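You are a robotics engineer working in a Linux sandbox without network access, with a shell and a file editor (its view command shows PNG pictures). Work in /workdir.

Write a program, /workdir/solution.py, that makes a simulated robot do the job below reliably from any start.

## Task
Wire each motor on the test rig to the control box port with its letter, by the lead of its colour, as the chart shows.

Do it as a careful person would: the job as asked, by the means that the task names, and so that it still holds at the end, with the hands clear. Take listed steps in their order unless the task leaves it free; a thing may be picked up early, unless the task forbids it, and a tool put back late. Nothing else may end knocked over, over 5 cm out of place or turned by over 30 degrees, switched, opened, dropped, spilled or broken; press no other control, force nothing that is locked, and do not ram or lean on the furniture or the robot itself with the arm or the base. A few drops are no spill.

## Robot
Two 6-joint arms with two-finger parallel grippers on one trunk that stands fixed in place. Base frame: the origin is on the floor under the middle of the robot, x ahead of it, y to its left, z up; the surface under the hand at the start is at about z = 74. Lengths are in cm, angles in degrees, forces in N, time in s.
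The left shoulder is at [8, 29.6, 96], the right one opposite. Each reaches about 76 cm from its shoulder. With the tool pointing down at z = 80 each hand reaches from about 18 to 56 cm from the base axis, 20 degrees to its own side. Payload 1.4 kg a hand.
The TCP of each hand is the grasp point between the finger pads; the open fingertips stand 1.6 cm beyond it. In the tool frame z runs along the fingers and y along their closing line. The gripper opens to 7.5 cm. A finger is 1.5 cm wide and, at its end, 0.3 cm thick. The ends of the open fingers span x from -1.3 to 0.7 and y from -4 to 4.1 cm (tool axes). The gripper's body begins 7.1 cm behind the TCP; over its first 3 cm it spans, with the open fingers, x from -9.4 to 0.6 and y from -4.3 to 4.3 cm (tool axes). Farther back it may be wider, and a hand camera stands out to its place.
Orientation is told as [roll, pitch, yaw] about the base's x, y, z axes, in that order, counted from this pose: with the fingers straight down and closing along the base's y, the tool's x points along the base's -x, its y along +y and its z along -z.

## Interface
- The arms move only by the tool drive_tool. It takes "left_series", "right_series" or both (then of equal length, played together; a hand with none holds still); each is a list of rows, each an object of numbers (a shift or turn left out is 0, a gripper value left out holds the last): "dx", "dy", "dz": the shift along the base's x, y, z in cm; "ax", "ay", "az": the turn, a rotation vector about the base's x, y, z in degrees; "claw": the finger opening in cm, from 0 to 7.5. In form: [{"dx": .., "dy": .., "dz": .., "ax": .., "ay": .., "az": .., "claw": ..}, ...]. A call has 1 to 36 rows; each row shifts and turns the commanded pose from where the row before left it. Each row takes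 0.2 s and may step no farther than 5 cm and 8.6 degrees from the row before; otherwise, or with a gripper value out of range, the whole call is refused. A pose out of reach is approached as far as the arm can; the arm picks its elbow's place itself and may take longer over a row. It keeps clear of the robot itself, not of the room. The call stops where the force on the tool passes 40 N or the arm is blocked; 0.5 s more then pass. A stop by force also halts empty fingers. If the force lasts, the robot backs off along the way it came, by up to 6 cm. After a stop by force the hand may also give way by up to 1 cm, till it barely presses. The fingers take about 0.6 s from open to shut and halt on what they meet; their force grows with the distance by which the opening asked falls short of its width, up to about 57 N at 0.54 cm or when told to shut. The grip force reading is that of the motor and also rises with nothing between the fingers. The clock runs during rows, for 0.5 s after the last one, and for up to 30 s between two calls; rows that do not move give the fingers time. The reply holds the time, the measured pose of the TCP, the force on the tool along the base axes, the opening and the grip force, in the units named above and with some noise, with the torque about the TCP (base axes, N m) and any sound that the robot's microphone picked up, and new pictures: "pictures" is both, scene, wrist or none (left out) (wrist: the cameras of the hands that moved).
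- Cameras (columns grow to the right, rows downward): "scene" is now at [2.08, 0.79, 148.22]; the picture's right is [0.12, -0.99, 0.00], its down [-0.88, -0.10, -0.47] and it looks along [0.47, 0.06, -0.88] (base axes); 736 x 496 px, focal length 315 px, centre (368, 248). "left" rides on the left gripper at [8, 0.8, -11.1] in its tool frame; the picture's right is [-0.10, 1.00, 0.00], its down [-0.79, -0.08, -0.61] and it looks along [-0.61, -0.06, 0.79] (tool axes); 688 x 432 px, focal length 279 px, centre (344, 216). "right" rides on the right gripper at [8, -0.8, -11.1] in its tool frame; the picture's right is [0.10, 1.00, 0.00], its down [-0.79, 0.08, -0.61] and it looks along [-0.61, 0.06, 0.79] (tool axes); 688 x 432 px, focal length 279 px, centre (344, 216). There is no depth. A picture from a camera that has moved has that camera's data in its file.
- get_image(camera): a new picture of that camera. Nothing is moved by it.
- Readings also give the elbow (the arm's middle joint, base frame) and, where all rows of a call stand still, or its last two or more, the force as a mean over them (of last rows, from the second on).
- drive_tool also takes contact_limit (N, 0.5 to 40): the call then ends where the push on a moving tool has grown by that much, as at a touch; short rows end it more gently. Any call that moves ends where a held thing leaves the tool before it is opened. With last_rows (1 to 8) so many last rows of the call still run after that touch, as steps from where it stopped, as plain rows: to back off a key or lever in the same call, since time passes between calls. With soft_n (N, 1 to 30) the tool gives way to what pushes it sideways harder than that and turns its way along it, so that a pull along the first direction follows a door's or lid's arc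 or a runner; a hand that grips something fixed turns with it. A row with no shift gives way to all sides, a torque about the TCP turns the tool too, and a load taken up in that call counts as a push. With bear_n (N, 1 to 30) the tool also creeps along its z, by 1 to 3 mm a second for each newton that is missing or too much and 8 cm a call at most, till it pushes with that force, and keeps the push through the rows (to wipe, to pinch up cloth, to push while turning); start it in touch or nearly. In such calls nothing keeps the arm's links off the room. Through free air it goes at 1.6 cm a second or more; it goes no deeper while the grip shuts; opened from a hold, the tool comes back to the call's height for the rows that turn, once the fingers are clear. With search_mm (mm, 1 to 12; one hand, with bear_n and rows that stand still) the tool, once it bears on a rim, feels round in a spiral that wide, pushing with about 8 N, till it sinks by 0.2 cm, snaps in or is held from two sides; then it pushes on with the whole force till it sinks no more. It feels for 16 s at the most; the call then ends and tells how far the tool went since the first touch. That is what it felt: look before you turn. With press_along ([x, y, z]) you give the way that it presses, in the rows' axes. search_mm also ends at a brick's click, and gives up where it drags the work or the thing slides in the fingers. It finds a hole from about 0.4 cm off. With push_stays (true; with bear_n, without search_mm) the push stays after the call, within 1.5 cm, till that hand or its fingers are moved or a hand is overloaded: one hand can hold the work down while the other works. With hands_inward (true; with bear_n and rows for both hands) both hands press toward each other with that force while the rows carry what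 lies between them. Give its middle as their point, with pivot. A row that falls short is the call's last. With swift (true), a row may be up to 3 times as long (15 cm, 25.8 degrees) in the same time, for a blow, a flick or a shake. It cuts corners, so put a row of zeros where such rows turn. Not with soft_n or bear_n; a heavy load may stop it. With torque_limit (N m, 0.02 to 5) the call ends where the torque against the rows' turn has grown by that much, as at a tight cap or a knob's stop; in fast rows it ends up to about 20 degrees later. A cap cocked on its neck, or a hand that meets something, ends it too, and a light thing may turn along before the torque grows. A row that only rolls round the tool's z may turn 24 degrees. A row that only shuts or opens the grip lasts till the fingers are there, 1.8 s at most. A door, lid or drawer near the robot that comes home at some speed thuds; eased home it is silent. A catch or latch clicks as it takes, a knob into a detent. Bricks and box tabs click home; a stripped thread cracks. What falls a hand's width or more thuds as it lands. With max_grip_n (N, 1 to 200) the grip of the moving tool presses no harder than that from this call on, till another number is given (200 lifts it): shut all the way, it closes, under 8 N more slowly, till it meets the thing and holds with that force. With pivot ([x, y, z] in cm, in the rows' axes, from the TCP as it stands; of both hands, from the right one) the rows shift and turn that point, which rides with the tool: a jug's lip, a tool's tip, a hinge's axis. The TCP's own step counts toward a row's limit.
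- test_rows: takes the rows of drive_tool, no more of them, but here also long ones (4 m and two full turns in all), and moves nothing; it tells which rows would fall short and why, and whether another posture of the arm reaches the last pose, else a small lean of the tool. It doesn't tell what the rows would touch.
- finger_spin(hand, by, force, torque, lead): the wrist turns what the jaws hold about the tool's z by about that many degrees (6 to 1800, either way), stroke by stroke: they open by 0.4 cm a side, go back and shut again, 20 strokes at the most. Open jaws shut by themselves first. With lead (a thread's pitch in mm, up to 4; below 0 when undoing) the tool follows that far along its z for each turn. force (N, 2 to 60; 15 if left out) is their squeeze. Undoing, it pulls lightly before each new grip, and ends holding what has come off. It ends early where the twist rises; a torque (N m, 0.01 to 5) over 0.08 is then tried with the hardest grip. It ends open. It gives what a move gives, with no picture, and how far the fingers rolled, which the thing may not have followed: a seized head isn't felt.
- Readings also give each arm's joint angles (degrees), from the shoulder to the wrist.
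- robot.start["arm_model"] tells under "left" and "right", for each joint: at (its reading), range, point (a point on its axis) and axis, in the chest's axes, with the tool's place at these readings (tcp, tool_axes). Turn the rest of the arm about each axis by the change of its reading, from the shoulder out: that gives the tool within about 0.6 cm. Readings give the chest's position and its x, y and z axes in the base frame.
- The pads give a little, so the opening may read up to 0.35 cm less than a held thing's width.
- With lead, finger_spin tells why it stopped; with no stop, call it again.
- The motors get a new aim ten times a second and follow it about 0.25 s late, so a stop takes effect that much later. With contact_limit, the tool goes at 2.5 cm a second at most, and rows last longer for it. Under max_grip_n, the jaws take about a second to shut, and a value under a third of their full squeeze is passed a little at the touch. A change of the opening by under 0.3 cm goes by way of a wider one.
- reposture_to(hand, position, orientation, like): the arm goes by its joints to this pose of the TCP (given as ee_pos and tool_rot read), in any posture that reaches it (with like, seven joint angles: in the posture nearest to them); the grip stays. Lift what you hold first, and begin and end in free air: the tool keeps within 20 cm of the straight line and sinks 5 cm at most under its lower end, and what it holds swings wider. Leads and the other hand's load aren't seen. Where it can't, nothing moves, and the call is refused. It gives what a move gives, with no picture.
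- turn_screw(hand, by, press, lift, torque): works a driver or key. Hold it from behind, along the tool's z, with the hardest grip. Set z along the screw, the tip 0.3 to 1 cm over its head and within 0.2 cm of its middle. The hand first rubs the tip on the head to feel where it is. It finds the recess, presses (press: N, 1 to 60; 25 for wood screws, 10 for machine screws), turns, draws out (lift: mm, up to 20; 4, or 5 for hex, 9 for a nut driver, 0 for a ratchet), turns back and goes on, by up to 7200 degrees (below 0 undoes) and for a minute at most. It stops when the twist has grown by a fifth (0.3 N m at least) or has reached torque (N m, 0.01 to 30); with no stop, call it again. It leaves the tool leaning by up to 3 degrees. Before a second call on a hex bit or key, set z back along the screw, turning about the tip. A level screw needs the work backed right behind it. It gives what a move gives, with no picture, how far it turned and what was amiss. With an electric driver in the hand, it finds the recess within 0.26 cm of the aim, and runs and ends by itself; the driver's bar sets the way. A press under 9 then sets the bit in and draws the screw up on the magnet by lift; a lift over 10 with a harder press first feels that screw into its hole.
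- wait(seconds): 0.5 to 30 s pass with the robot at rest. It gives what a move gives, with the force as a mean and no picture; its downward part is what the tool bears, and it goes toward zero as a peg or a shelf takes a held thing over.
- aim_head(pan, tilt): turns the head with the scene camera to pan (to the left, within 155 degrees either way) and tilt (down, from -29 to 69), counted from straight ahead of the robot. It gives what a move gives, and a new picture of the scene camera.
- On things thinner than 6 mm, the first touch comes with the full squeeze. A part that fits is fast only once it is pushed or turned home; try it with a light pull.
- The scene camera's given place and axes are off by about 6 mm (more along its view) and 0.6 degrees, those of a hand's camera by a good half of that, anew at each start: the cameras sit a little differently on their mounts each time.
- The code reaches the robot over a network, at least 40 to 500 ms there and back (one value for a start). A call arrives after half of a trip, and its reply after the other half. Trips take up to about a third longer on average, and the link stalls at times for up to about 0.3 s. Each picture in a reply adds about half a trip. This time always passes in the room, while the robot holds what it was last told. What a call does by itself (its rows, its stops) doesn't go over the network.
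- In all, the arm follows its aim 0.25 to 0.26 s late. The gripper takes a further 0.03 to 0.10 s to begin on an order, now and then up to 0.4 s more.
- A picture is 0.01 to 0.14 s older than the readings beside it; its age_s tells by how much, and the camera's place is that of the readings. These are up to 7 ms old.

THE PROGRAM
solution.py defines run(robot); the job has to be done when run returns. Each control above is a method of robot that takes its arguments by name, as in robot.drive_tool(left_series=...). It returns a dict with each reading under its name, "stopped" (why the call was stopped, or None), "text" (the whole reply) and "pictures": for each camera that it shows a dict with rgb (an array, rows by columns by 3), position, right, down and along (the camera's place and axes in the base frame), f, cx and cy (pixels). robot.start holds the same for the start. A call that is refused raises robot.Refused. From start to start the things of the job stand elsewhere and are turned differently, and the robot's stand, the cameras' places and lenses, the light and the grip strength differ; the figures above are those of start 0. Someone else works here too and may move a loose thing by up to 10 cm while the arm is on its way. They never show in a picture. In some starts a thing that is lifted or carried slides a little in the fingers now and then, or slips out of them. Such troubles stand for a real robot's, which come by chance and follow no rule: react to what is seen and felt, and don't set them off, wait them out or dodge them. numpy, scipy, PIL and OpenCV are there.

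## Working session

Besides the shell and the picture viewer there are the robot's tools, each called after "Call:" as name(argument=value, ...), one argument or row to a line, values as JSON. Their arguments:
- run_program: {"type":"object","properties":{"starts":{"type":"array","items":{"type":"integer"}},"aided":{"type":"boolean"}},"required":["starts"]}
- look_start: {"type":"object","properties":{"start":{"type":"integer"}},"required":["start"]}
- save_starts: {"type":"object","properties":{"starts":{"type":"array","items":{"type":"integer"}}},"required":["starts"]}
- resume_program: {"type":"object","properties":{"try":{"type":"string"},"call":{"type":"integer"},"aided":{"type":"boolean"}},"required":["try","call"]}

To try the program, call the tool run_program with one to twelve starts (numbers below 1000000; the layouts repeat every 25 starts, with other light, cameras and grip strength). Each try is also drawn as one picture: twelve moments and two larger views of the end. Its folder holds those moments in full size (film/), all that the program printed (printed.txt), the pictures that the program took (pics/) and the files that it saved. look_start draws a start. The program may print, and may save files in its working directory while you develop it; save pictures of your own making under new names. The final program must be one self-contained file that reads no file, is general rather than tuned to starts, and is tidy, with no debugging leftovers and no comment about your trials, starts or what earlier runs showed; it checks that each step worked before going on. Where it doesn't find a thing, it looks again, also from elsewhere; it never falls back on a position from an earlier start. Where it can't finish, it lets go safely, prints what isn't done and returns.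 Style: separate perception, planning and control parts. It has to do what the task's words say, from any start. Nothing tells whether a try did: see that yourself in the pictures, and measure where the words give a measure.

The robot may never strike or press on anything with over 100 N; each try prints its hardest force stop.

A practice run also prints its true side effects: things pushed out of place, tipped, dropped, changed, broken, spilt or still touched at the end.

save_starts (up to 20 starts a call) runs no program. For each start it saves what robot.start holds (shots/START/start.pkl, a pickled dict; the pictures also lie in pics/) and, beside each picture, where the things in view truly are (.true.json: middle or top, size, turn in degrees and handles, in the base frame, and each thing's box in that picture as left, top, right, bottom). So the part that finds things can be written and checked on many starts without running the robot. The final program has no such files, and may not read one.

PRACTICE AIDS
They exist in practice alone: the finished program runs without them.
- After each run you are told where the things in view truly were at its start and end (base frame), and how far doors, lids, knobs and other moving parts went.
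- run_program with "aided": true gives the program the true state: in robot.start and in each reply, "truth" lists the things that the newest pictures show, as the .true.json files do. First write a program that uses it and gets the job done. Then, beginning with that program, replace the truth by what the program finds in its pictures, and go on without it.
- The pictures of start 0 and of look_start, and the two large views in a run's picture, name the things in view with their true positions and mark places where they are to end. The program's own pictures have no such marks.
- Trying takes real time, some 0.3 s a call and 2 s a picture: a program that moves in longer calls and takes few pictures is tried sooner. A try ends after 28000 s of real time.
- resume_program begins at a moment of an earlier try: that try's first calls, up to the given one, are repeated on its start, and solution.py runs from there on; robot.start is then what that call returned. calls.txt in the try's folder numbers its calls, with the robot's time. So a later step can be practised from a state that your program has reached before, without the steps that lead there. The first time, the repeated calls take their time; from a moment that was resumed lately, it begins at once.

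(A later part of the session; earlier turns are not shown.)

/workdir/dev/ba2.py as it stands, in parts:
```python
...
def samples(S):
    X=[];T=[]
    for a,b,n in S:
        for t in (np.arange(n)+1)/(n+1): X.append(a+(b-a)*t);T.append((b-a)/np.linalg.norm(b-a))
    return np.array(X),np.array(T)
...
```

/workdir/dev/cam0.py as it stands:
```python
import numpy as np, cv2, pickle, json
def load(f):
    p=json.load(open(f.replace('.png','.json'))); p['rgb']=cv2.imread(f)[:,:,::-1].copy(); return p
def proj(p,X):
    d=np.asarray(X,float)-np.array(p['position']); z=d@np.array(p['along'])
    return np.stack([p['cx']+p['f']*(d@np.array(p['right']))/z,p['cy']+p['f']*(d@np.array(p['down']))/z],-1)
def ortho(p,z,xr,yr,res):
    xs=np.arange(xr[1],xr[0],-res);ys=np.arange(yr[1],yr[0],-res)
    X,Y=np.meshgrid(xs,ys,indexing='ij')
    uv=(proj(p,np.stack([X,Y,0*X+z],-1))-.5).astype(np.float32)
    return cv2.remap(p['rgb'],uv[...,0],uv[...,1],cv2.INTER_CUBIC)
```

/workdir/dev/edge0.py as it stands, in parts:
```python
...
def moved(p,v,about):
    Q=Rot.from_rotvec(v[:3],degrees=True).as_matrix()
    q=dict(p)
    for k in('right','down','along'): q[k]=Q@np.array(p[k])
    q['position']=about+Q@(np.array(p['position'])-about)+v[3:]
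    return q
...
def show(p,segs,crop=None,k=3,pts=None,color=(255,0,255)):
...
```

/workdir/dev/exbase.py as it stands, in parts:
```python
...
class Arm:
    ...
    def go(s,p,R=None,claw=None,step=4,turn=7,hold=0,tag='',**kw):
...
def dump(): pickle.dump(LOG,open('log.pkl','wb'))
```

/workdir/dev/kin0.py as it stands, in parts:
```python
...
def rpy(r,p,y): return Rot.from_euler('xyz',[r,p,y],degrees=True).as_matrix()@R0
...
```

View /workdir/v/b.png

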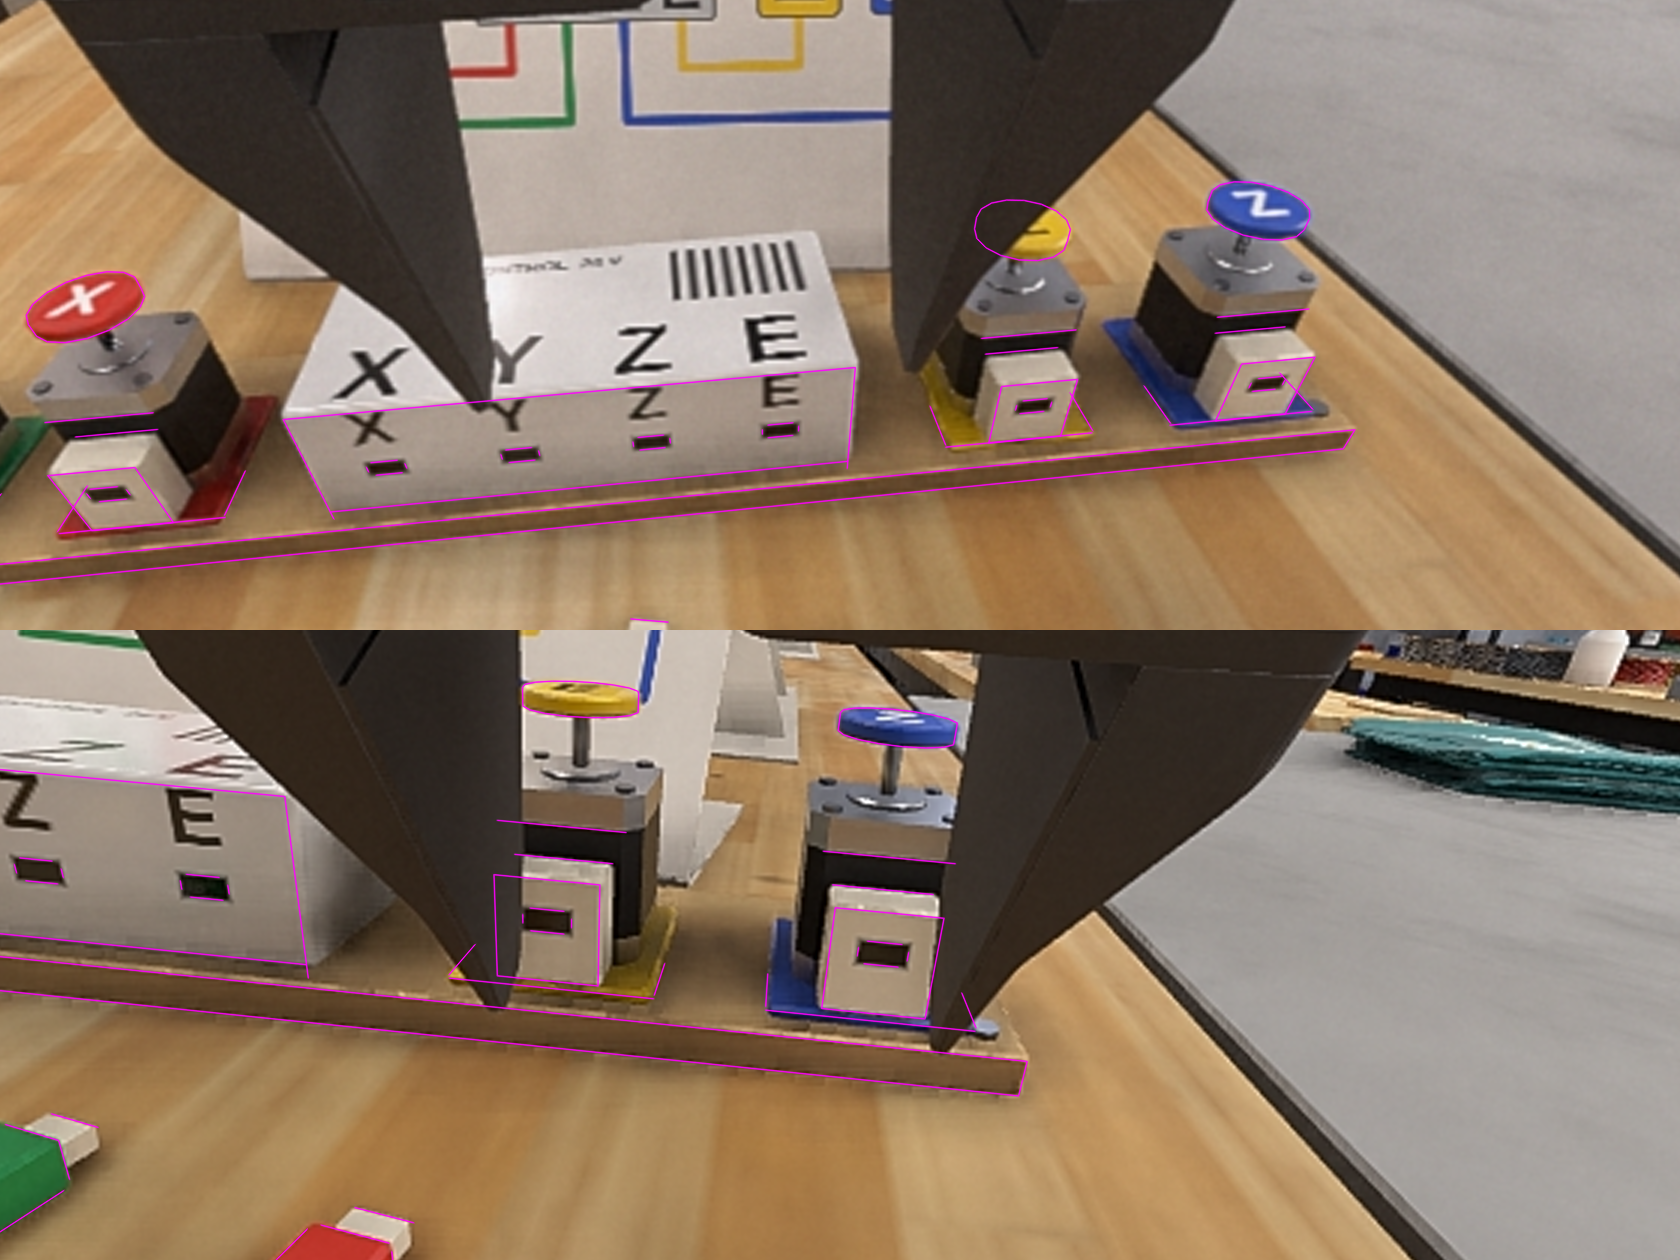

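```bash
cd /workdir; python3 -c "
import sys; sys.path.insert(0,'dev')
from cam0 import *
out=[]
for f in ['013_left','014_left','007_left','041_right']:
    im=cv2.imread('runs/004_start0/pics/'+f+'.png')
    im=(255*(im/255.)**.6).astype(np.uint8)
    x0,y0=184,160
    c=cv2.resize(im[y0:y0+200,x0:x0+320],None,fx=2.5,fy=2.5,interpolation=cv2.INTER_CUBIC)
    for x in range(200,504,20): cv2.line(c,(int((x-x0)*2.5),0),(int((x-x0)*2.5),8),(255,255,0)); cv2.putText(c,str(x),(int((x-x0)*2.5)-10,20),0,.35,(255,255,0))
    for y in range(180,360,20): cv2.line(c,(0,int((y-y0)*2.5)),(8,int((y-y0)*2.5)),(255,255,0)); cv2.putText(c,str(y),(10,int((y-y0)*2.5)+3),0,.35,(255,255,0))
    out.append(c)
cv2.imwrite('v/a.png',np.vstack([np.hstack(out[:2]),np.hstack(out[2:])]))
"
```

```text
(no output)
```

View /workdir/v/a.png

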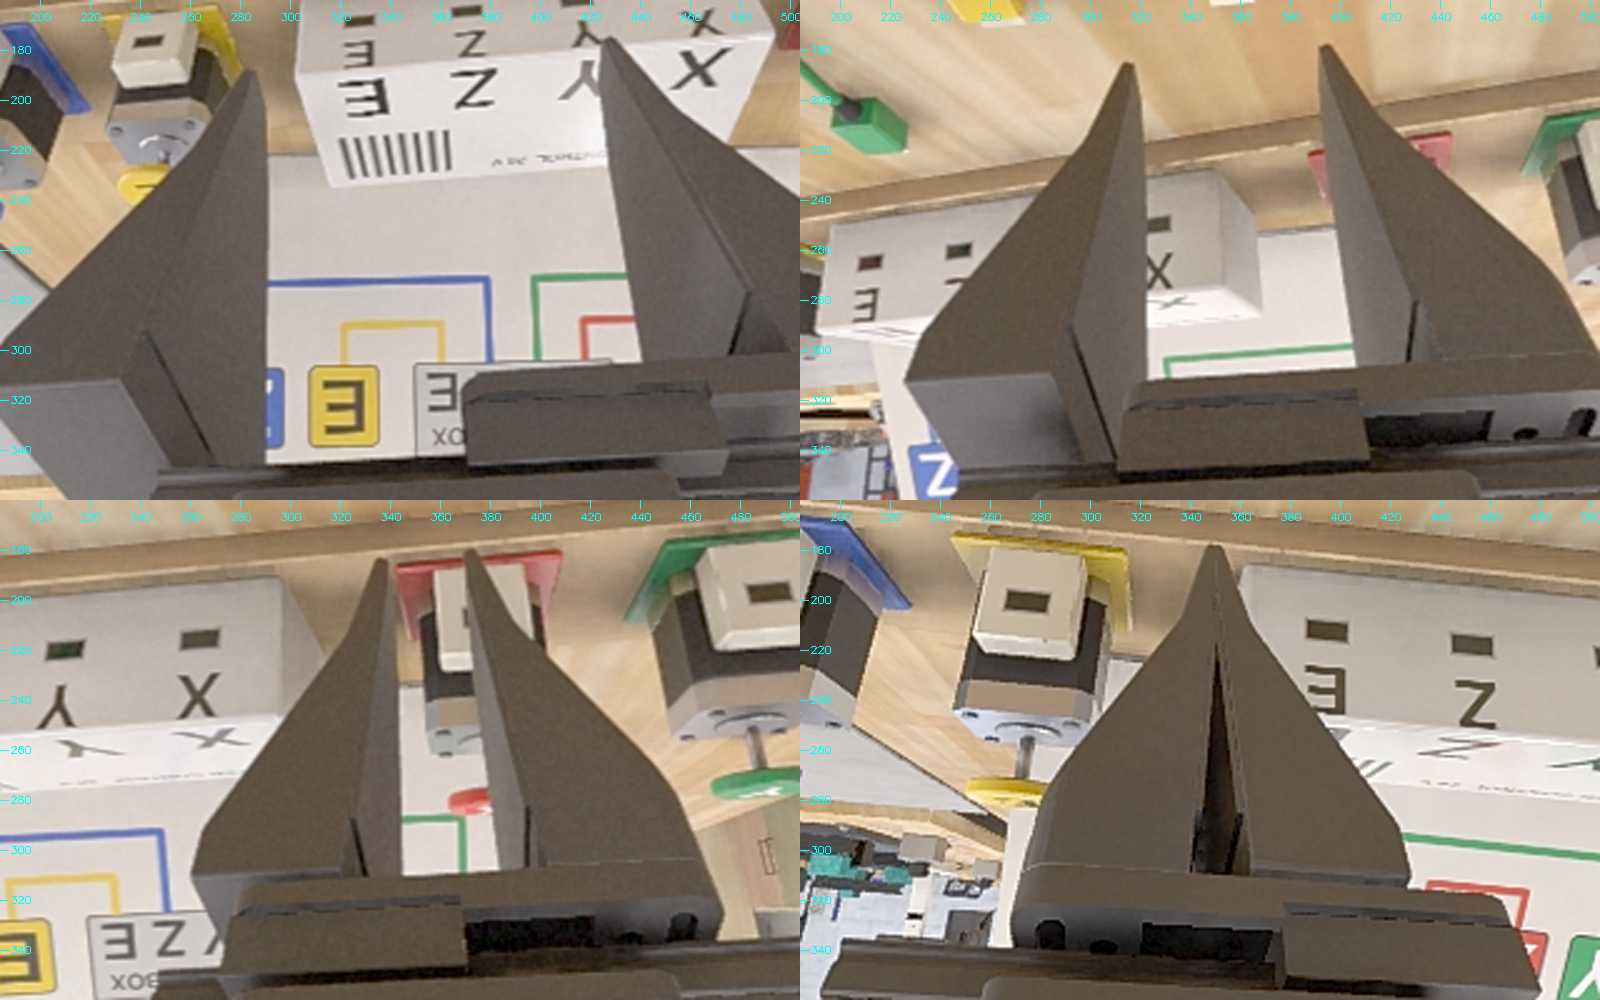

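```bash
cd /workdir; cat > dev/fing.py <<'EOF'
from edge0 import *
from kin0 import rpy
from ba2 import samples
LOG=pickle.load(open('runs/004_start0/log.pkl','rb'))
def toolcam(r,s):
    p=r['pictures'][s];R=rpy(*r[s+'_tool_rot']);t=np.array(r[s+'_ee_pos'])
    return dict(p,position=R.T@(p['position']-t),right=R.T@p['right'],down=R.T@p['down'],along=R.T@p['along'])
V=[]
for k in range(25):
    r=pickle.load(open(f'shots/{k}/start.pkl','rb'))
    for j,s in enumerate(('left','right')): V.append((2*k+j,toolcam(r,s),r[s+'_gripper_width']))
for j in (0,1):
    print([np.mean([v[1][k] for v in V[j::2]],0).round(4) for k in('position','right','down','along')],np.std([v[1]['position'] for v in V[j::2]],0))
for _,s,r in LOG:
    if s and s in r['pictures']: V.append((int(s=='right'),toolcam(r,s),r[s+'_gripper_width']))
def tri(obs,g):
    c=V[0][1]
    f=lambda X:np.concatenate([proj(c,[X[0],g*(X[1]+w/2),X[2]])-u for w,u in obs])
    return least_squares(f,[0,0,0]).x.round(2)
print(tri([(7.45,(284,188)),(3.95,(315,185)),(1.62,(336,183))],-1),tri([(7.45,(427,175)),(3.95,(394,178)),(1.62,(372,180))],1))
print(tri([(7.45,(258,220)),(3.95,(297,217)),(1.62,(321,216))],-1),tri([(3.95,(227,311)),(1.62,(260,309))],-1),tri([(3.95,(232,292)),(1.62,(265,291))],-1))
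print(tri([(7.45,(290,210)),(3.95,(321,208)),(1.62,(341,206))],-1),tri([(7.45,(290,300)),(3.95,(323,297)),(1.62,(344,295))],-1))
pickle.dump(V,open('dev/fv.pkl','wb'))
EOF
python3 dev/fing.py
```

```text
[array([  8.0613,   0.8124, -11.0387]), array([-9.770e-02,  9.952e-01,  2.000e-04]), array([-0.7872, -0.0772, -0.6119]), array([-0.609 , -0.0599,  0.7909])] [0.0571403  0.06769362 0.02752863]
[array([  8.0436,  -0.7901, -11.0819]), array([9.720e-02, 9.953e-01, 1.000e-04]), array([-0.7871,  0.077 , -0.6121]), array([-0.6092,  0.0594,  0.7908])] [0.02751277 0.01802004 0.02208698]
[ 0.21 -0.41  2.17] [0.36 0.76 1.98]
[ 0.55  0.13 -1.1 ] [ 0.05  2.04 -5.46] [ 0.51  1.83 -5.05]
[-0.99 -0.58  1.66] [-4.22 -0.44 -1.97]
```

```bash
cd /workdir; cat > dev/fing2.py <<'EOF'
from edge0 import *
from ba2 import samples, measure
V=pickle.load(open('dev/fv.pkl','rb'))
P0=np.array([[.3,.0,1.6],[.3,.22,1.6],[.5,.72,-1.4],[.5,2.5,-5.2],[-1.,0,1.2],[-4.2,0.05,-2.3]])
def segs(P,w):
    S=[]
    for g in(1,-1):
        Q=(P+[0,w/2,0])*[1,g,1]
        S+=[(Q[0],Q[1],2),(Q[1],Q[2],10),(Q[2],Q[3],14)]
        if w>3: S+=[(Q[0],Q[4],5),(Q[4],Q[5],10)]
    return S
def dark(cam,X,T,r,side):
    u=proj(cam,X);t=proj(cam,X+T*.01)-u;t/=np.linalg.norm(t,axis=1)[:,None];n=t[:,::-1]*[1,-1]*side[:,None]
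    s=np.arange(-r-1,r+1.01,.25);img=cam['rgb'].astype(np.float32).max(2)
    g=(u[:,None]+n[:,None]*s[None,:,None]-.5).astype(np.float32);prof=cv2.remap(img,g[...,0],g[...,1],cv2.INTER_CUBIC)
    d=prof[:,6:]-prof[:,:-6];ss=s[3:-3];i=d.argmax(1);k=np.arange(len(u))
    ok=(i>0)&(i<len(ss)-1);i=np.clip(i,1,len(ss)-2)
    a,b,c=d[k,i-1],d[k,i],d[k,i+1];off=ss[i]+.25*np.clip(.5*(a-c)/(a-2*b+c-1e-9),-1,1)
    return u+n*off[:,None],n,ok&(b>25)
def sides(w): return np.concatenate([g*np.array([1]*26+([-1]*15 if w>3 else [])) for g in(1,-1)])
x=np.r_[P0.ravel(),np.zeros(300)];x0=x.copy()
for it,r in enumerate([20,20,14,10,6,4,3,3,2,2,2]):
    Js=[];Rs=[]
    for i,c,w in V:
        def cam(x): return moved(c,x[18+6*i:24+6*i],c['position'])
        X,T=samples(segs(x[:18].reshape(6,3),w));q,n,ok=dark(cam(x),X,T,r,sides(w))
        f=lambda x,X=None:((proj(cam(x),samples(segs(x[:18].reshape(6,3),w))[0] if X is None else X)-q)*n).sum(1)[ok]
        e=f(x);J=np.zeros((len(e),len(x)))
        for k in range(18): y=x.copy();y[k]+=1e-4;J[:,k]=(f(y)-e)/1e-4
        for k in range(18+6*i,24+6*i): y=x.copy();y[k]+=1e-4;J[:,k]=(f(y,X)-e)/1e-4
        Js.append(J);Rs.append(e)
    J=np.vstack(Js);e=np.concatenate(Rs);sg=np.r_[np.full(18,.3 if it>2 else .01),np.tile([.25,.25,.25,.25,.25,.25],50)];sg[2]=.01;sg[1]=.01;sg[13]=.01;d=0*x
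    for _ in range(10):
        wt=1/(1+((e+J@d)/(r*.3))**2)**2/(r*.3)**2
        d=-np.linalg.solve(J.T@(J*wt[:,None])+np.diag(sg**-2.),J.T@(wt*e)+(x-x0)/sg**2)
    x=x+d;print(r,len(e),np.median(abs(e)).round(2))
print(x[:18].reshape(6,3).round(3));M=x[18:].reshape(50,6);print(M[:8].round(2),M.mean(0).round(2),M.std(0).round(2),abs(M).max(0).round(2))
out=[show(moved(V[j][1],M[V[j][0]],V[j][1]['position']),[(a,b) for a,b,n in segs(x[:18].reshape(6,3),V[j][2])],k=2,crop=(150,110,540,270)) for j in (0,5,13,20,53,59)]
cv2.imwrite('v/a.png',np.vstack([np.hstack(out[i:i+2]) for i in(0,2,4)]))
EOF
python3 dev/fing2.py
```

```text
20 4994 5.03
20 5062 0.75
14 5040 0.69
10 5018 0.49
6 4986 0.22
4 4973 0.16
3 4929 0.14
3 4930 0.13
2 4875 0.12
2 4875 0.11
2 4869 0.11
[[ 4.830e-01  4.000e-03  1.600e+00]
 [ 5.750e-01  2.530e-01  1.650e+00]
 [ 5.950e-01  7.360e-01 -1.133e+00]
 [ 6.790e-01  2.366e+00 -5.249e+00]
 [-7.590e-01 -3.000e-03  1.509e+00]
 [-4.026e+00  1.290e-01 -2.441e+00]]
[[-0.12  0.01  0.19  0.18 -0.65 -0.36]
 [ 0.32 -0.33 -0.35 -0.11 -0.19 -0.11]
 [-0.04 -0.16  0.03 -0.03 -0.07  0.04]
 [-0.09  0.   -0.04  0.11  0.13 -0.34]
 [-0.26 -0.13  0.17  0.04  0.03 -0.83]
 [-0.11  0.05 -0.   -0.18  0.05  0.33]
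 [-0.22  0.03  0.1  -0.3   0.05  0.15]
 [-0.21  0.03  0.06  0.01 -0.07 -0.4 ]] [-0.04 -0.    0.02 -0.02 -0.04 -0.01] [0.14 0.14 0.12 0.3  0.23 0.34] [0.4  0.33 0.35 0.86 0.65 0.86]
```

View /workdir/v/a.png

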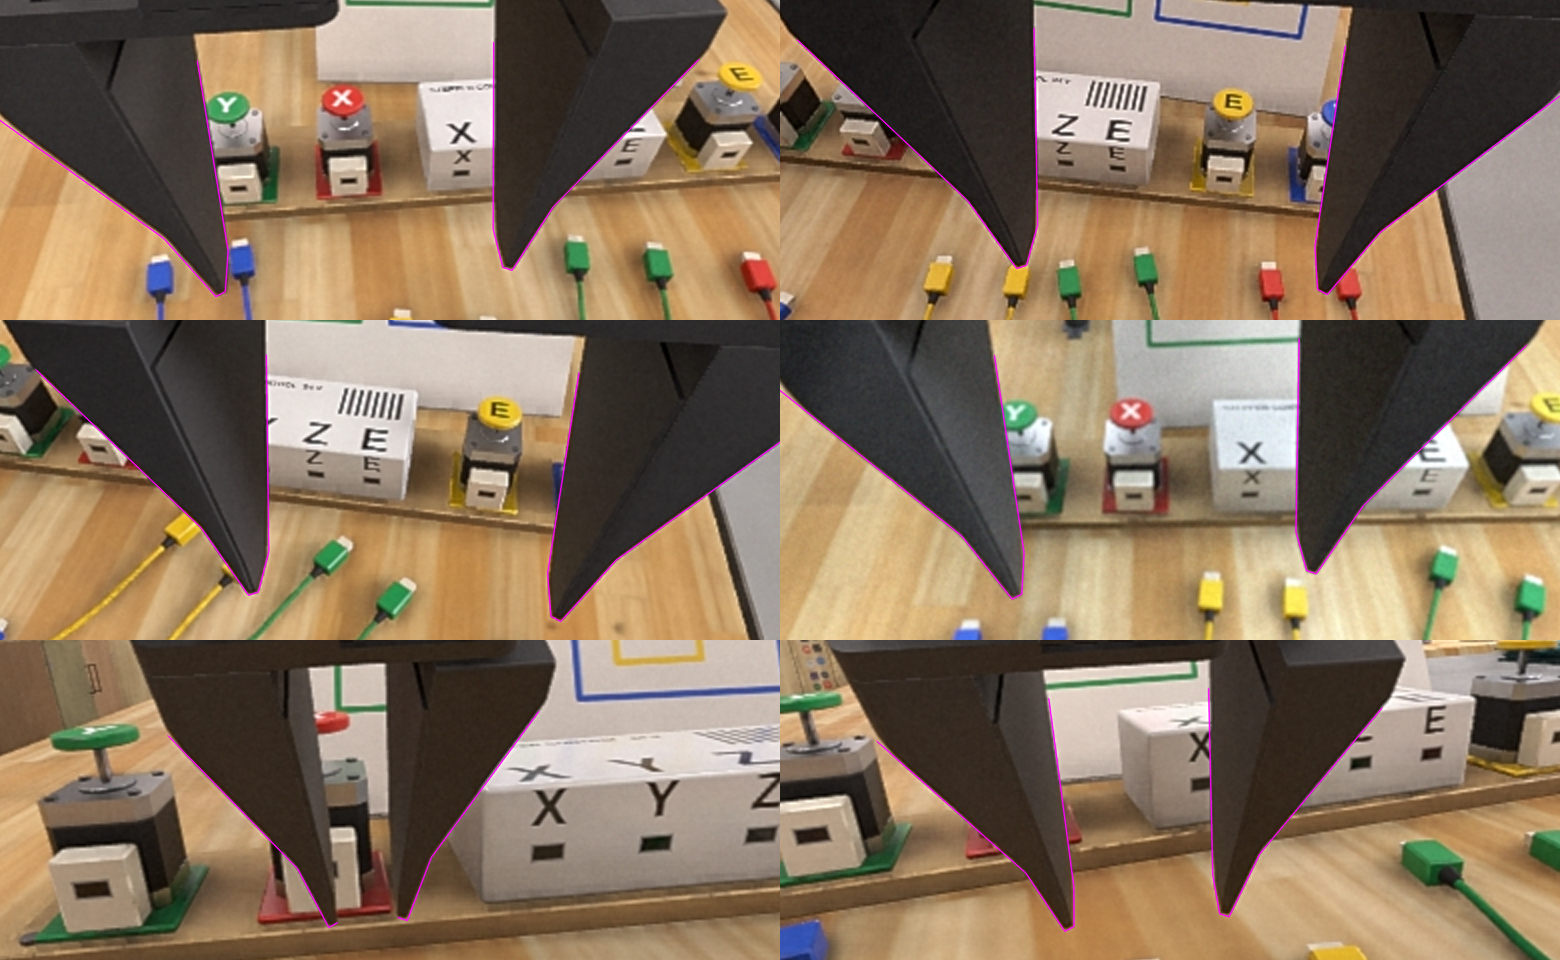

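```bash
cd /workdir; cat dev/exbase.py > solution.py; cat >> solution.py <<'EOF'
def fw(a): return np.array([np.cos(np.radians(a)),np.sin(np.radians(a)),0])
def plugs(r,c): return [(t['centre'],round(t['yaw']+90),t['tilt'],t['foot_top_z']) for t in r['truth'] if t['name']==c+' plug']
def extra(r): print('   ',[l for l in r['text'].split('\n') if not l.startswith(('left','right','chest','head','t:'))])
def run(robot):
    L=Arm(robot,'left');R=Arm(robot,'right')
    L.go([28,45,98]);R.go([28,-45,98])
    robot.aim_head(pan=0,tilt=58)
    d=np.array([-.25,.08,.1])
    g=np.array([40.3,20.7,75.76])-.8*fw(-11)-d
    L.go(g+[0,0,5],rpy(0,-30,-11),claw=3.6)
    L.go(g+[0,0,1.5],step=2,pictures='wrist')
    L.go(g,step=.5,hold=2,pictures='wrist')
    r=L.go(g,claw=0,pictures='wrist');print(plugs(r,'yellow'));extra(r)
    r=L.go(g+[0,0,3],step=1,pictures='wrist');print(plugs(r,'yellow'))
    s=np.array([52.4-2.8,14.6,77.4+1.16])-d
    r=L.go(s-[2.5,0,0],rpy(0,-30,0),step=2,hold=2,pictures='both');print(plugs(r,'yellow'))
    r=L.go(s-[.5,0,0],step=.5,hold=2,pictures='wrist');print(plugs(r,'yellow'))
    for i in range(7):
        r=L.go(L.cp+[.4,0,0],step=.2,hold=3,pictures='wrist');print(plugs(r,'yellow'));extra(r)
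    r=L.go(L.cp,claw=3,pictures='wrist');print(plugs(r,'yellow'));extra(r)
    r=L.go(L.cp+[-3,0,4],pictures='both');print(plugs(r,'yellow'));extra(r)
    dump()
EOF
```

```text
(no output)
```

Call:
run_program(
  starts=[0],
  aided=true,
)

```text
start 0: the program ran to its end; ended at 32 s after 19 calls; force stops 0; side effects: none; picture: runs/005_start0/film.png
truly, at the start (base frame, cm): blue motor lead middle [35.8, 33.2, 74.3]; blue plug middle [46.5, 37.9, 74.6], turned -81.0 degrees; blue plug middle [47.4, 31.9, 74.6], turned -81.0 degrees; yellow motor lead middle [28.6, 19.8, 74.3]; yellow plug middle [40.3, 20.7, 74.6], turned -101.0 degrees; yellow plug middle [39.1, 14.8, 74.6], turned -101.0 degrees; green motor lead middle [33.8, 6.0, 74.3]; green plug middle [45.5, 6.6, 74.6], turned -102.0 degrees; green plug middle [44.2, 0.8, 74.6], turned -102.0 degrees; red motor lead middle [31.0, -7.4, 74.3]; red plug middle [42.6, -6.3, 74.6], turned -100.0 degrees; red plug middle [41.6, -12.2, 74.6], turned -100.0 degrees
truly, at the end (base frame, cm): blue motor lead middle [35.8, 33.2, 74.3]; blue plug middle [46.5, 37.9, 74.6], turned -81.0 degrees; blue plug middle [47.4, 31.9, 74.6], turned -81.0 degrees; yellow motor lead middle [37.9, 16.3, 74.4]; yellow plug middle [50.6, 15.0, 76.7], turned -103.0 degrees; yellow plug middle [45.3, 9.1, 74.6], turned -107.0 degrees; green motor lead middle [33.8, 6.0, 74.3]; green plug middle [45.5, 6.6, 74.6], turned -102.0 degrees; green plug middle [44.2, 0.8, 74.6], turned -102.0 degrees; red motor lead middle [31.0, -7.4, 74.3]; red plug middle [42.6, -6.3, 74.6], turned -100.0 degrees; red plug middle [41.6, -12.2, 74.6], turned -100.0 degrees; wiring chart middle [73.1, 7.3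, 83.8], turned -97.0 degrees; lamp bulb middle [82.1, 31.0, 77.7], turned -90.0 degrees; corner post middle [87.7, 31.0, 79.3], turned 180.0 degrees
]
 left t 13.4 cmd [39.76 20.77 78.66] err [-0.17  0.05 -0.25] [-0.1  0.4 -0.2] F [1.1, 1.3, -1.2] w 1.48 56.9 None
[([40.0, 20.8, 77.3], -10, 90, [76.7, 77.9]), ([39.1, 14.8, 74.6], -11, 90, [74.0, 75.2])]
 left t 15.5 cmd [47.35 14.52 78.46] err [-0.01  0.    0.12] [-0.3  0.1 -0.3] F [-2.0, 0.8, 1.1] w 1.48 57.1 None
[([47.8, 14.7, 77.4], 1, 90, [76.8, 78.0]), ([42.6, 11.7, 74.6], -9, 90, [74.0, 75.2])]
 left t 17.5 cmd [49.35 14.52 78.46] err [-0.05 -0.05  0.07] [-0.2 -0.1 -0.2] F [-1.8, 1.2, 0.7] w 1.48 57.1 None
[([49.7, 14.5, 77.4], 0, 90, [76.7, 78.0]), ([44.6, 9.8, 74.6], -13, 90, [74.0, 75.2])]
 left t 19.2 cmd [49.75 14.52 78.46] err [-0.01 -0.03  0.07] [-0.2 -0.1 -0.2] F [-2.9, 0.8, 0.3] w 1.46 57.4 None
[([50.2, 14.5, 77.4], 0, 90, [76.7, 78.0]), ([44.9, 9.5, 74.6], -15, 90, [74.0, 75.2])]
    []
 left t 20.9 cmd [50.15 14.52 78.46] err [-0.16 -0.04  0.11] [-0.2  0.2 -0.3] F [-2.7, -0.3, 0.8] w 1.46 56.5 None
[([50.4, 14.4, 77.4], 0, 90, [76.8, 78.0]), ([45.2, 9.2, 74.6], -15, 90, [74.0, 75.2])]
    []
 left t 22.6 cmd [50.55 14.52 78.46] err [-0.5  -0.03  0.13] [-0.1  0.8 -0.4] F [-3.8, -0.3, 2.1] w 1.46 56.8 None
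[([50.4, 14.4, 77.4], 0, 89, [76.8, 78.1]), ([45.2, 9.2, 74.6], -15, 90, [74.0, 75.2])]
    []
 left t 24.4 cmd [50.95 14.52 78.46] err [-0.85 -0.02  0.16] [ 0.3  1.6 -0.4] F [-4.1, 0.9, 3.7] w 1.46 57.2 None
[([50.4, 14.5, 77.5], 0, 88, [76.8, 78.1]), ([45.2, 9.2, 74.6], -16, 90, [74.0, 75.2])]
    []
 left t 26.1 cmd [51.35 14.52 78.46] err [-1.21 -0.02  0.19] [ 0.5  2.1 -0.4] F [-5.0, 1.1, 3.3] w 1.46 57.2 None
[([50.5, 14.5, 77.5], 0, 88, [76.8, 78.2]), ([45.2, 9.2, 74.6], -16, 90, [74.0, 75.2])]
    []
 left t 27.8 cmd [51.75 14.52 78.46] err [-1.55  0.06  0.21] [ 0.7  2.9 -0.6] F [-6.5, 0.3, 5.0] w 1.46 57.3 None
[([50.5, 14.5, 77.5], 0, 87, [76.8, 78.2]), ([45.2, 9.2, 74.6], -16, 90, [74.0, 75.2])]
    []
 left t 29.5 cmd [52.15 14.52 78.46] err [-1.9   0.07  0.26] [ 0.9  3.5 -0.6] F [-9.4, 2.5, 3.3] w 1.46 57.0 None
[([50.5, 14.5, 77.5], 0, 86, [76.8, 78.3]), ([45.3, 9.1, 74.6], -16, 90, [74.0, 75.2])]
    []
 left t 30.6 cmd [52.15 14.52 78.46] err [-1.34  0.    0.22] [ 0.6  2.7 -0.7] F [-6.6, -0.3, 3.9] w 2.97 0.0 None
[([50.6, 15.0, 76.7], -13, 110, [75.4, 78.0]), ([45.3, 9.1, 74.6], -17, 90, [74.0, 75.2])]
    []
 left t 31.8 cmd [49.15 14.52 82.46] err [ 0.16  0.15 -0.13] [-0.2  0.1 -0.2] F [6.6, -2.1, -0.9] w 2.97 0.1 None
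[([50.6, 15.0, 76.7], -13, 110, [75.4, 78.0]), ([45.3, 9.1, 74.6], -17, 90, [74.0, 75.2])]
    []
```

```bash
cd /workdir; cat $(ls -d runs/* | tail -1)/printed.txt; ls $(ls -d runs/* | tail -1)/pics/*.png
```

```text
 left t 1.8 cmd [28. 45. 98.] err [-0.22 -0.01  0.07] [0.3 0.3 0.1] F [-2.5, -1.8, -1.0] w 7.5 0.1 None
 right t 4.5 cmd [ 28. -45.  98.] err [-0.15 -0.11  0.05] [-0.5  0.2 -0. ] F [-1.1, 2.0, -0.1] w 7.5 0.0 None
 left t 8.2 cmd [39.76 20.77 80.66] err [0.06 0.03 0.24] [-0.1 -0.3 -0.2] F [0.0, -0.1, 1.9] w 3.61 0.0 None
 left t 9.2 cmd [39.76 20.77 77.16] err [ 0.15 -0.01  0.2 ] [-0.2 -0.4 -0.1] F [0.2, -0.2, 2.1] w 3.61 0.1 None
 left t 10.9 cmd [39.76 20.77 75.66] err [0.12 0.01 0.14] [-0.2 -0.3 -0.1] F [-0.8, -0.5, 0.8] w 3.61 0.1 None
 left t 12.1 cmd [39.76 20.77 75.66] err [0.04 0.04 0.06] [-0.3 -0.  -0.1] F [-2.3, 0.0, 1.6] w 1.48 57.3 None
[([40.3, 20.8, 74.6], -10, 90, [74.0, 75.3]), ([39.1, 14.8, 74.6], -11, 90, [74.0, 75.2])]
    []
 left t 13.4 cmd [39.76 20.77 78.66] err [-0.17  0.05 -0.25] [-0.1  0.4 -0.2] F [1.1, 1.3, -1.2] w 1.48 56.9 None
[([40.0, 20.8, 77.3], -10, 90, [76.7, 77.9]), ([39.1, 14.8, 74.6], -11, 90, [74.0, 75.2])]
 left t 15.5 cmd [47.35 14.52 78.46] err [-0.01  0.    0.12] [-0.3  0.1 -0.3] F [-2.0, 0.8, 1.1] w 1.48 57.1 None
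[([47.8, 14.7, 77.4], 1, 90, [76.8, 78.0]), ([42.6, 11.7, 74.6], -9, 90, [74.0, 75.2])]
 left t 17.5 cmd [49.35 14.52 78.46] err [-0.05 -0.05  0.07] [-0.2 -0.1 -0.2] F [-1.8, 1.2, 0.7] w 1.48 57.1 None
[([49.7, 14.5, 77.4], 0, 90, [76.7, 78.0]), ([44.6, 9.8, 74.6], -13, 90, [74.0, 75.2])]
 left t 19.2 cmd [49.75 14.52 78.46] err [-0.01 -0.03  0.07] [-0.2 -0.1 -0.2] F [-2.9, 0.8, 0.3] w 1.46 57.4 None
[([50.2, 14.5, 77.4], 0, 90, [76.7, 78.0]), ([44.9, 9.5, 74.6], -15, 90, [74.0, 75.2])]
    []
 left t 20.9 cmd [50.15 14.52 78.46] err [-0.16 -0.04  0.11] [-0.2  0.2 -0.3] F [-2.7, -0.3, 0.8] w 1.46 56.5 None
[([50.4, 14.4, 77.4], 0, 90, [76.8, 78.0]), ([45.2, 9.2, 74.6], -15, 90, [74.0, 75.2])]
    []
 left t 22.6 cmd [50.55 14.52 78.46] err [-0.5  -0.03  0.13] [-0.1  0.8 -0.4] F [-3.8, -0.3, 2.1] w 1.46 56.8 None
[([50.4, 14.4, 77.4], 0, 89, [76.8, 78.1]), ([45.2, 9.2, 74.6], -15, 90, [74.0, 75.2])]
    []
 left t 24.4 cmd [50.95 14.52 78.46] err [-0.85 -0.02  0.16] [ 0.3  1.6 -0.4] F [-4.1, 0.9, 3.7] w 1.46 57.2 None
[([50.4, 14.5, 77.5], 0, 88, [76.8, 78.1]), ([45.2, 9.2, 74.6], -16, 90, [74.0, 75.2])]
    []
 left t 26.1 cmd [51.35 14.52 78.46] err [-1.21 -0.02  0.19] [ 0.5  2.1 -0.4] F [-5.0, 1.1, 3.3] w 1.46 57.2 None
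[([50.5, 14.5, 77.5], 0, 88, [76.8, 78.2]), ([45.2, 9.2, 74.6], -16, 90, [74.0, 75.2])]
    []
 left t 27.8 cmd [51.75 14.52 78.46] err [-1.55  0.06  0.21] [ 0.7  2.9 -0.6] F [-6.5, 0.3, 5.0] w 1.46 57.3 None
[([50.5, 14.5, 77.5], 0, 87, [76.8, 78.2]), ([45.2, 9.2, 74.6], -16, 90, [74.0, 75.2])]
    []
 left t 29.5 cmd [52.15 14.52 78.46] err [-1.9   0.07  0.26] [ 0.9  3.5 -0.6] F [-9.4, 2.5, 3.3] w 1.46 57.0 None
[([50.5, 14.5, 77.5], 0, 86, [76.8, 78.3]), ([45.3, 9.1, 74.6], -16, 90, [74.0, 75.2])]
    []
 left t 30.6 cmd [52.15 14.52 78.46] err [-1.34  0.    0.22] [ 0.6  2.7 -0.7] F [-6.6, -0.3, 3.9] w 2.97 0.0 None
[([50.6, 15.0, 76.7], -13, 110, [75.4, 78.0]), ([45.3, 9.1, 74.6], -17, 90, [74.0, 75.2])]
    []
 left t 31.8 cmd [49.15 14.52 82.46] err [ 0.16  0.15 -0.13] [-0.2  0.1 -0.2] F [6.6, -2.1, -0.9] w 2.97 0.1 None
[([50.6, 15.0, 76.7], -13, 110, [75.4, 78.0]), ([45.3, 9.1, 74.6], -17, 90, [74.0, 75.2])]
    []
runs/005_start0/pics/000_left.png
runs/005_start0/pics/000_right.png
runs/005_start0/pics/000_scene.png
runs/005_start0/pics/003_scene.png
runs/005_start0/pics/005_left.png
runs/005_start0/pics/006_left.png
runs/005_start0/pics/008_left.png
runs/005_start0/pics/009_left.png
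runs/005_start0/pics/010_left.png
runs/005_start0/pics/010_scene.png
runs/005_start0/pics/011_left.png
runs/005_start0/pics/012_left.png
runs/005_start0/pics/013_left.png
runs/005_start0/pics/015_left.png
runs/005_start0/pics/016_left.png
runs/005_start0/pics/017_left.png
runs/005_start0/pics/019_left.png
runs/005_start0/pics/020_left.png
runs/005_start0/pics/021_left.png
runs/005_start0/pics/022_left.png
runs/005_start0/pics/022_scene.png
```

```bash
cd /workdir; cat > dev/crop.py <<'EOF'
import cv2,sys,numpy as np
out,cols,k,x0,y0,x1,y1=sys.argv[1],int(sys.argv[2]),float(sys.argv[3]),*map(int,sys.argv[4:8])
ims=[]
for f in sys.argv[8:]:
    im=cv2.imread(f)
    if im.shape[1]==688: im=im[::-1,::-1]
    im=cv2.resize(im[y0:y1,x0:x1],None,fx=k,fy=k,interpolation=cv2.INTER_CUBIC)
    cv2.putText(im,f.split('/')[-1][:-4],(5,15),0,.5,(255,255,255),1);ims.append(im)
while len(ims)%cols: ims.append(ims[0]*0)
cv2.imwrite(out,np.vstack([np.hstack(ims[i:i+cols]) for i in range(0,len(ims),cols)]))
EOF
P=runs/005_start0/pics; python3 dev/crop.py v/a.png 4 3 270 170 400 300 $P/0{05,06,08,09,10,11,12,13,15,17,20,21}_left.png
```

```text
(no output)
```

View /workdir/v/a.png

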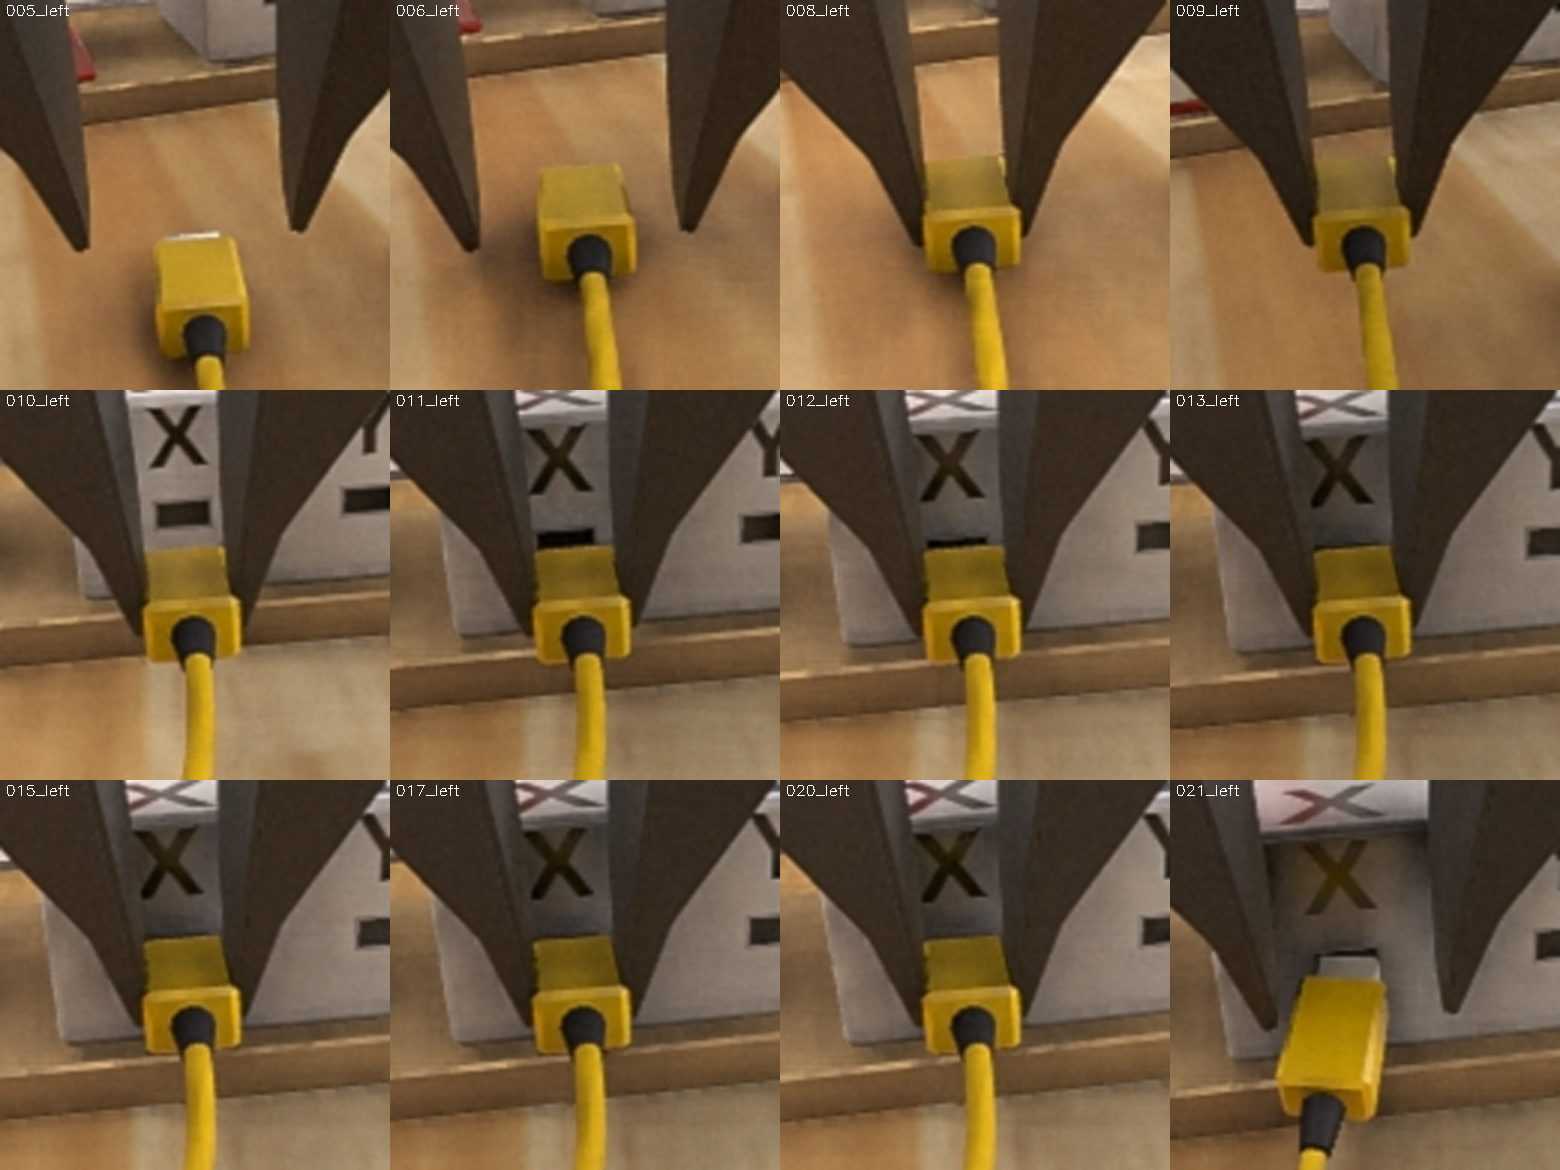

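```bash
cd /workdir; sed -n 8,12p runs/005_start0/calls.txt; cat >> dev/exbase.py <<'EOF'
def fw(a): return np.array([np.cos(np.radians(a)),np.sin(np.radians(a)),0])
def plugs(r,c): return [(t['centre'],round(t['yaw']+90),t['tilt'],t['foot_top_z']) for t in r['truth'] if t['name']==c+' plug']
def extra(r): print('   ',[l for l in r['text'].split('\n') if not l.startswith(('left','right','chest','head','t:','pictures'))],[k for k in r if not k.startswith(('left','right','chest','head','t','pictures','stopped'))])
EOF
cat dev/exbase.py > solution.py; cat >> solution.py <<'EOF'
def run(robot):
    L=Arm(robot,'left')
    r=L.go(L.cp+[.5,0,0],step=.25,hold=2,pictures='wrist');print(plugs(r,'yellow'))
    r=L.go(L.cp,hold=4,bear_n=20,search_mm=4,press_along=[1,0,0],pictures='wrist');print(plugs(r,'yellow'));extra(r)
    r=L.go(L.cp,hold=2,pictures='wrist');print(plugs(r,'yellow'));extra(r)
    r=L.go(L.cp,claw=3,pictures='wrist');print(plugs(r,'yellow'));extra(r)
    r=L.go(L.cp+[-3,0,4],pictures='wrist');print(plugs(r,'yellow'));extra(r)
    dump()
EOF
```

```text
8 13.4 s drive_tool
9 15.5 s drive_tool
10 17.5 s drive_tool
11 19.2 s drive_tool
12 20.9 s drive_tool
```

Call:
resume_program(
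  try="005_start0",
  call=10,
  aided=true,
)

```text
start 0: the program ran to its end; ended at 37 s after 5 calls; force stops 0; side effects: none; picture: runs/006_start0/film.png
truly, at the start (base frame, cm): blue motor lead middle [35.8, 33.2, 74.3]; blue plug middle [46.5, 37.9, 74.6], turned -81.0 degrees; blue plug middle [47.4, 31.9, 74.6], turned -81.0 degrees; yellow motor lead middle [28.6, 19.8, 74.3]; yellow plug middle [40.3, 20.7, 74.6], turned -101.0 degrees; yellow plug middle [39.1, 14.8, 74.6], turned -101.0 degrees; green motor lead middle [33.8, 6.0, 74.3]; green plug middle [45.5, 6.6, 74.6], turned -102.0 degrees; green plug middle [44.2, 0.8, 74.6], turned -102.0 degrees; red motor lead middle [31.0, -7.4, 74.3]; red plug middle [42.6, -6.3, 74.6], turned -100.0 degrees; red plug middle [41.6, -12.2, 74.6], turned -100.0 degrees
truly, at the end (base frame, cm): blue motor lead middle [35.8, 33.2, 74.3]; blue plug middle [46.5, 37.9, 74.6], turned -81.0 degrees; blue plug middle [47.4, 31.9, 74.6], turned -81.0 degrees; yellow motor lead middle [38.1, 15.7, 75.4]; yellow plug middle [50.7, 14.6, 77.7], turned -89.0 degrees; yellow plug middle [45.7, 8.7, 74.6], turned -108.0 degrees; green motor lead middle [33.8, 6.0, 74.3]; green plug middle [45.5, 6.6, 74.6], turned -102.0 degrees; green plug middle [44.2, 0.8, 74.6], turned -102.0 degrees; red motor lead middle [31.0, -7.4, 74.3]; red plug middle [42.6, -6.3, 74.6], turned -100.0 degrees; red plug middle [41.6, -12.2, 74.6], turned -100.0 degrees; wiring chart middle [73.1, 7.3, 83.8], turned -97.0 degrees; lamp bulb middle [82.1, 31.0, 77.7], turned -90.0 degrees; corner post middle [87.7, 31.0, 79.3], turned 180.0 degrees; corner post middle [92.4, 31.0, 79.3], turned -90.0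 degrees
 left t 19.0 cmd [49.79 14.48 78.53] err [ 0.06 -0.06  0.01] [0. 0. 0.] F [-1.6, 0.4, 0.5] w 1.46 56.5 None
[([50.3, 14.4, 77.4], 0, 90, [76.7, 78.0]), ([45.0, 9.4, 74.6], -15, 90, [74.0, 75.2])]
 left t 33.6 cmd [49.79 14.48 78.53] err [1.05 0.26 0.56] [ 2.4 10.2 -1.9] F [-9.8, -1.5, 5.3] w 1.46 57.1 None
[([50.8, 14.6, 77.8], -2, 79, [76.8, 78.8]), ([45.7, 8.7, 74.6], -18, 90, [74.0, 75.2])]
    ['the left tool went since the first touch: [0.45, 0.11, 0.34]'] []
 left t 34.9 cmd [49.79 14.48 78.53] err [1.05 0.26 0.56] [ 2.4 10.2 -1.9] F [-8.9, -1.2, 5.5] w 1.46 56.9 None
[([50.8, 14.6, 77.8], -2, 79, [76.8, 78.8]), ([45.7, 8.7, 74.6], -18, 90, [74.0, 75.2])]
    [] []
 left t 36.0 cmd [49.79 14.48 78.53] err [ 1.05 -0.39  0.6 ] [ 1.3 10.2 -2.3] F [-11.1, -1.1, 5.1] w 2.97 0.1 None
[([50.7, 14.5, 77.7], 1, 82, [76.8, 78.6]), ([45.7, 8.7, 74.6], -18, 90, [74.0, 75.2])]
    [] []
 left t 37.2 cmd [46.79 14.48 82.53] err [ 7.79 -0.51  2.99] [-0.3 -5.2  0.3] F [6.5, -3.3, -1.0] w 2.97 0.1 None
[([50.7, 14.6, 77.7], 1, 83, [76.8, 78.5]), ([45.7, 8.7, 74.6], -18, 90, [74.0, 75.2])]
    [] []
```

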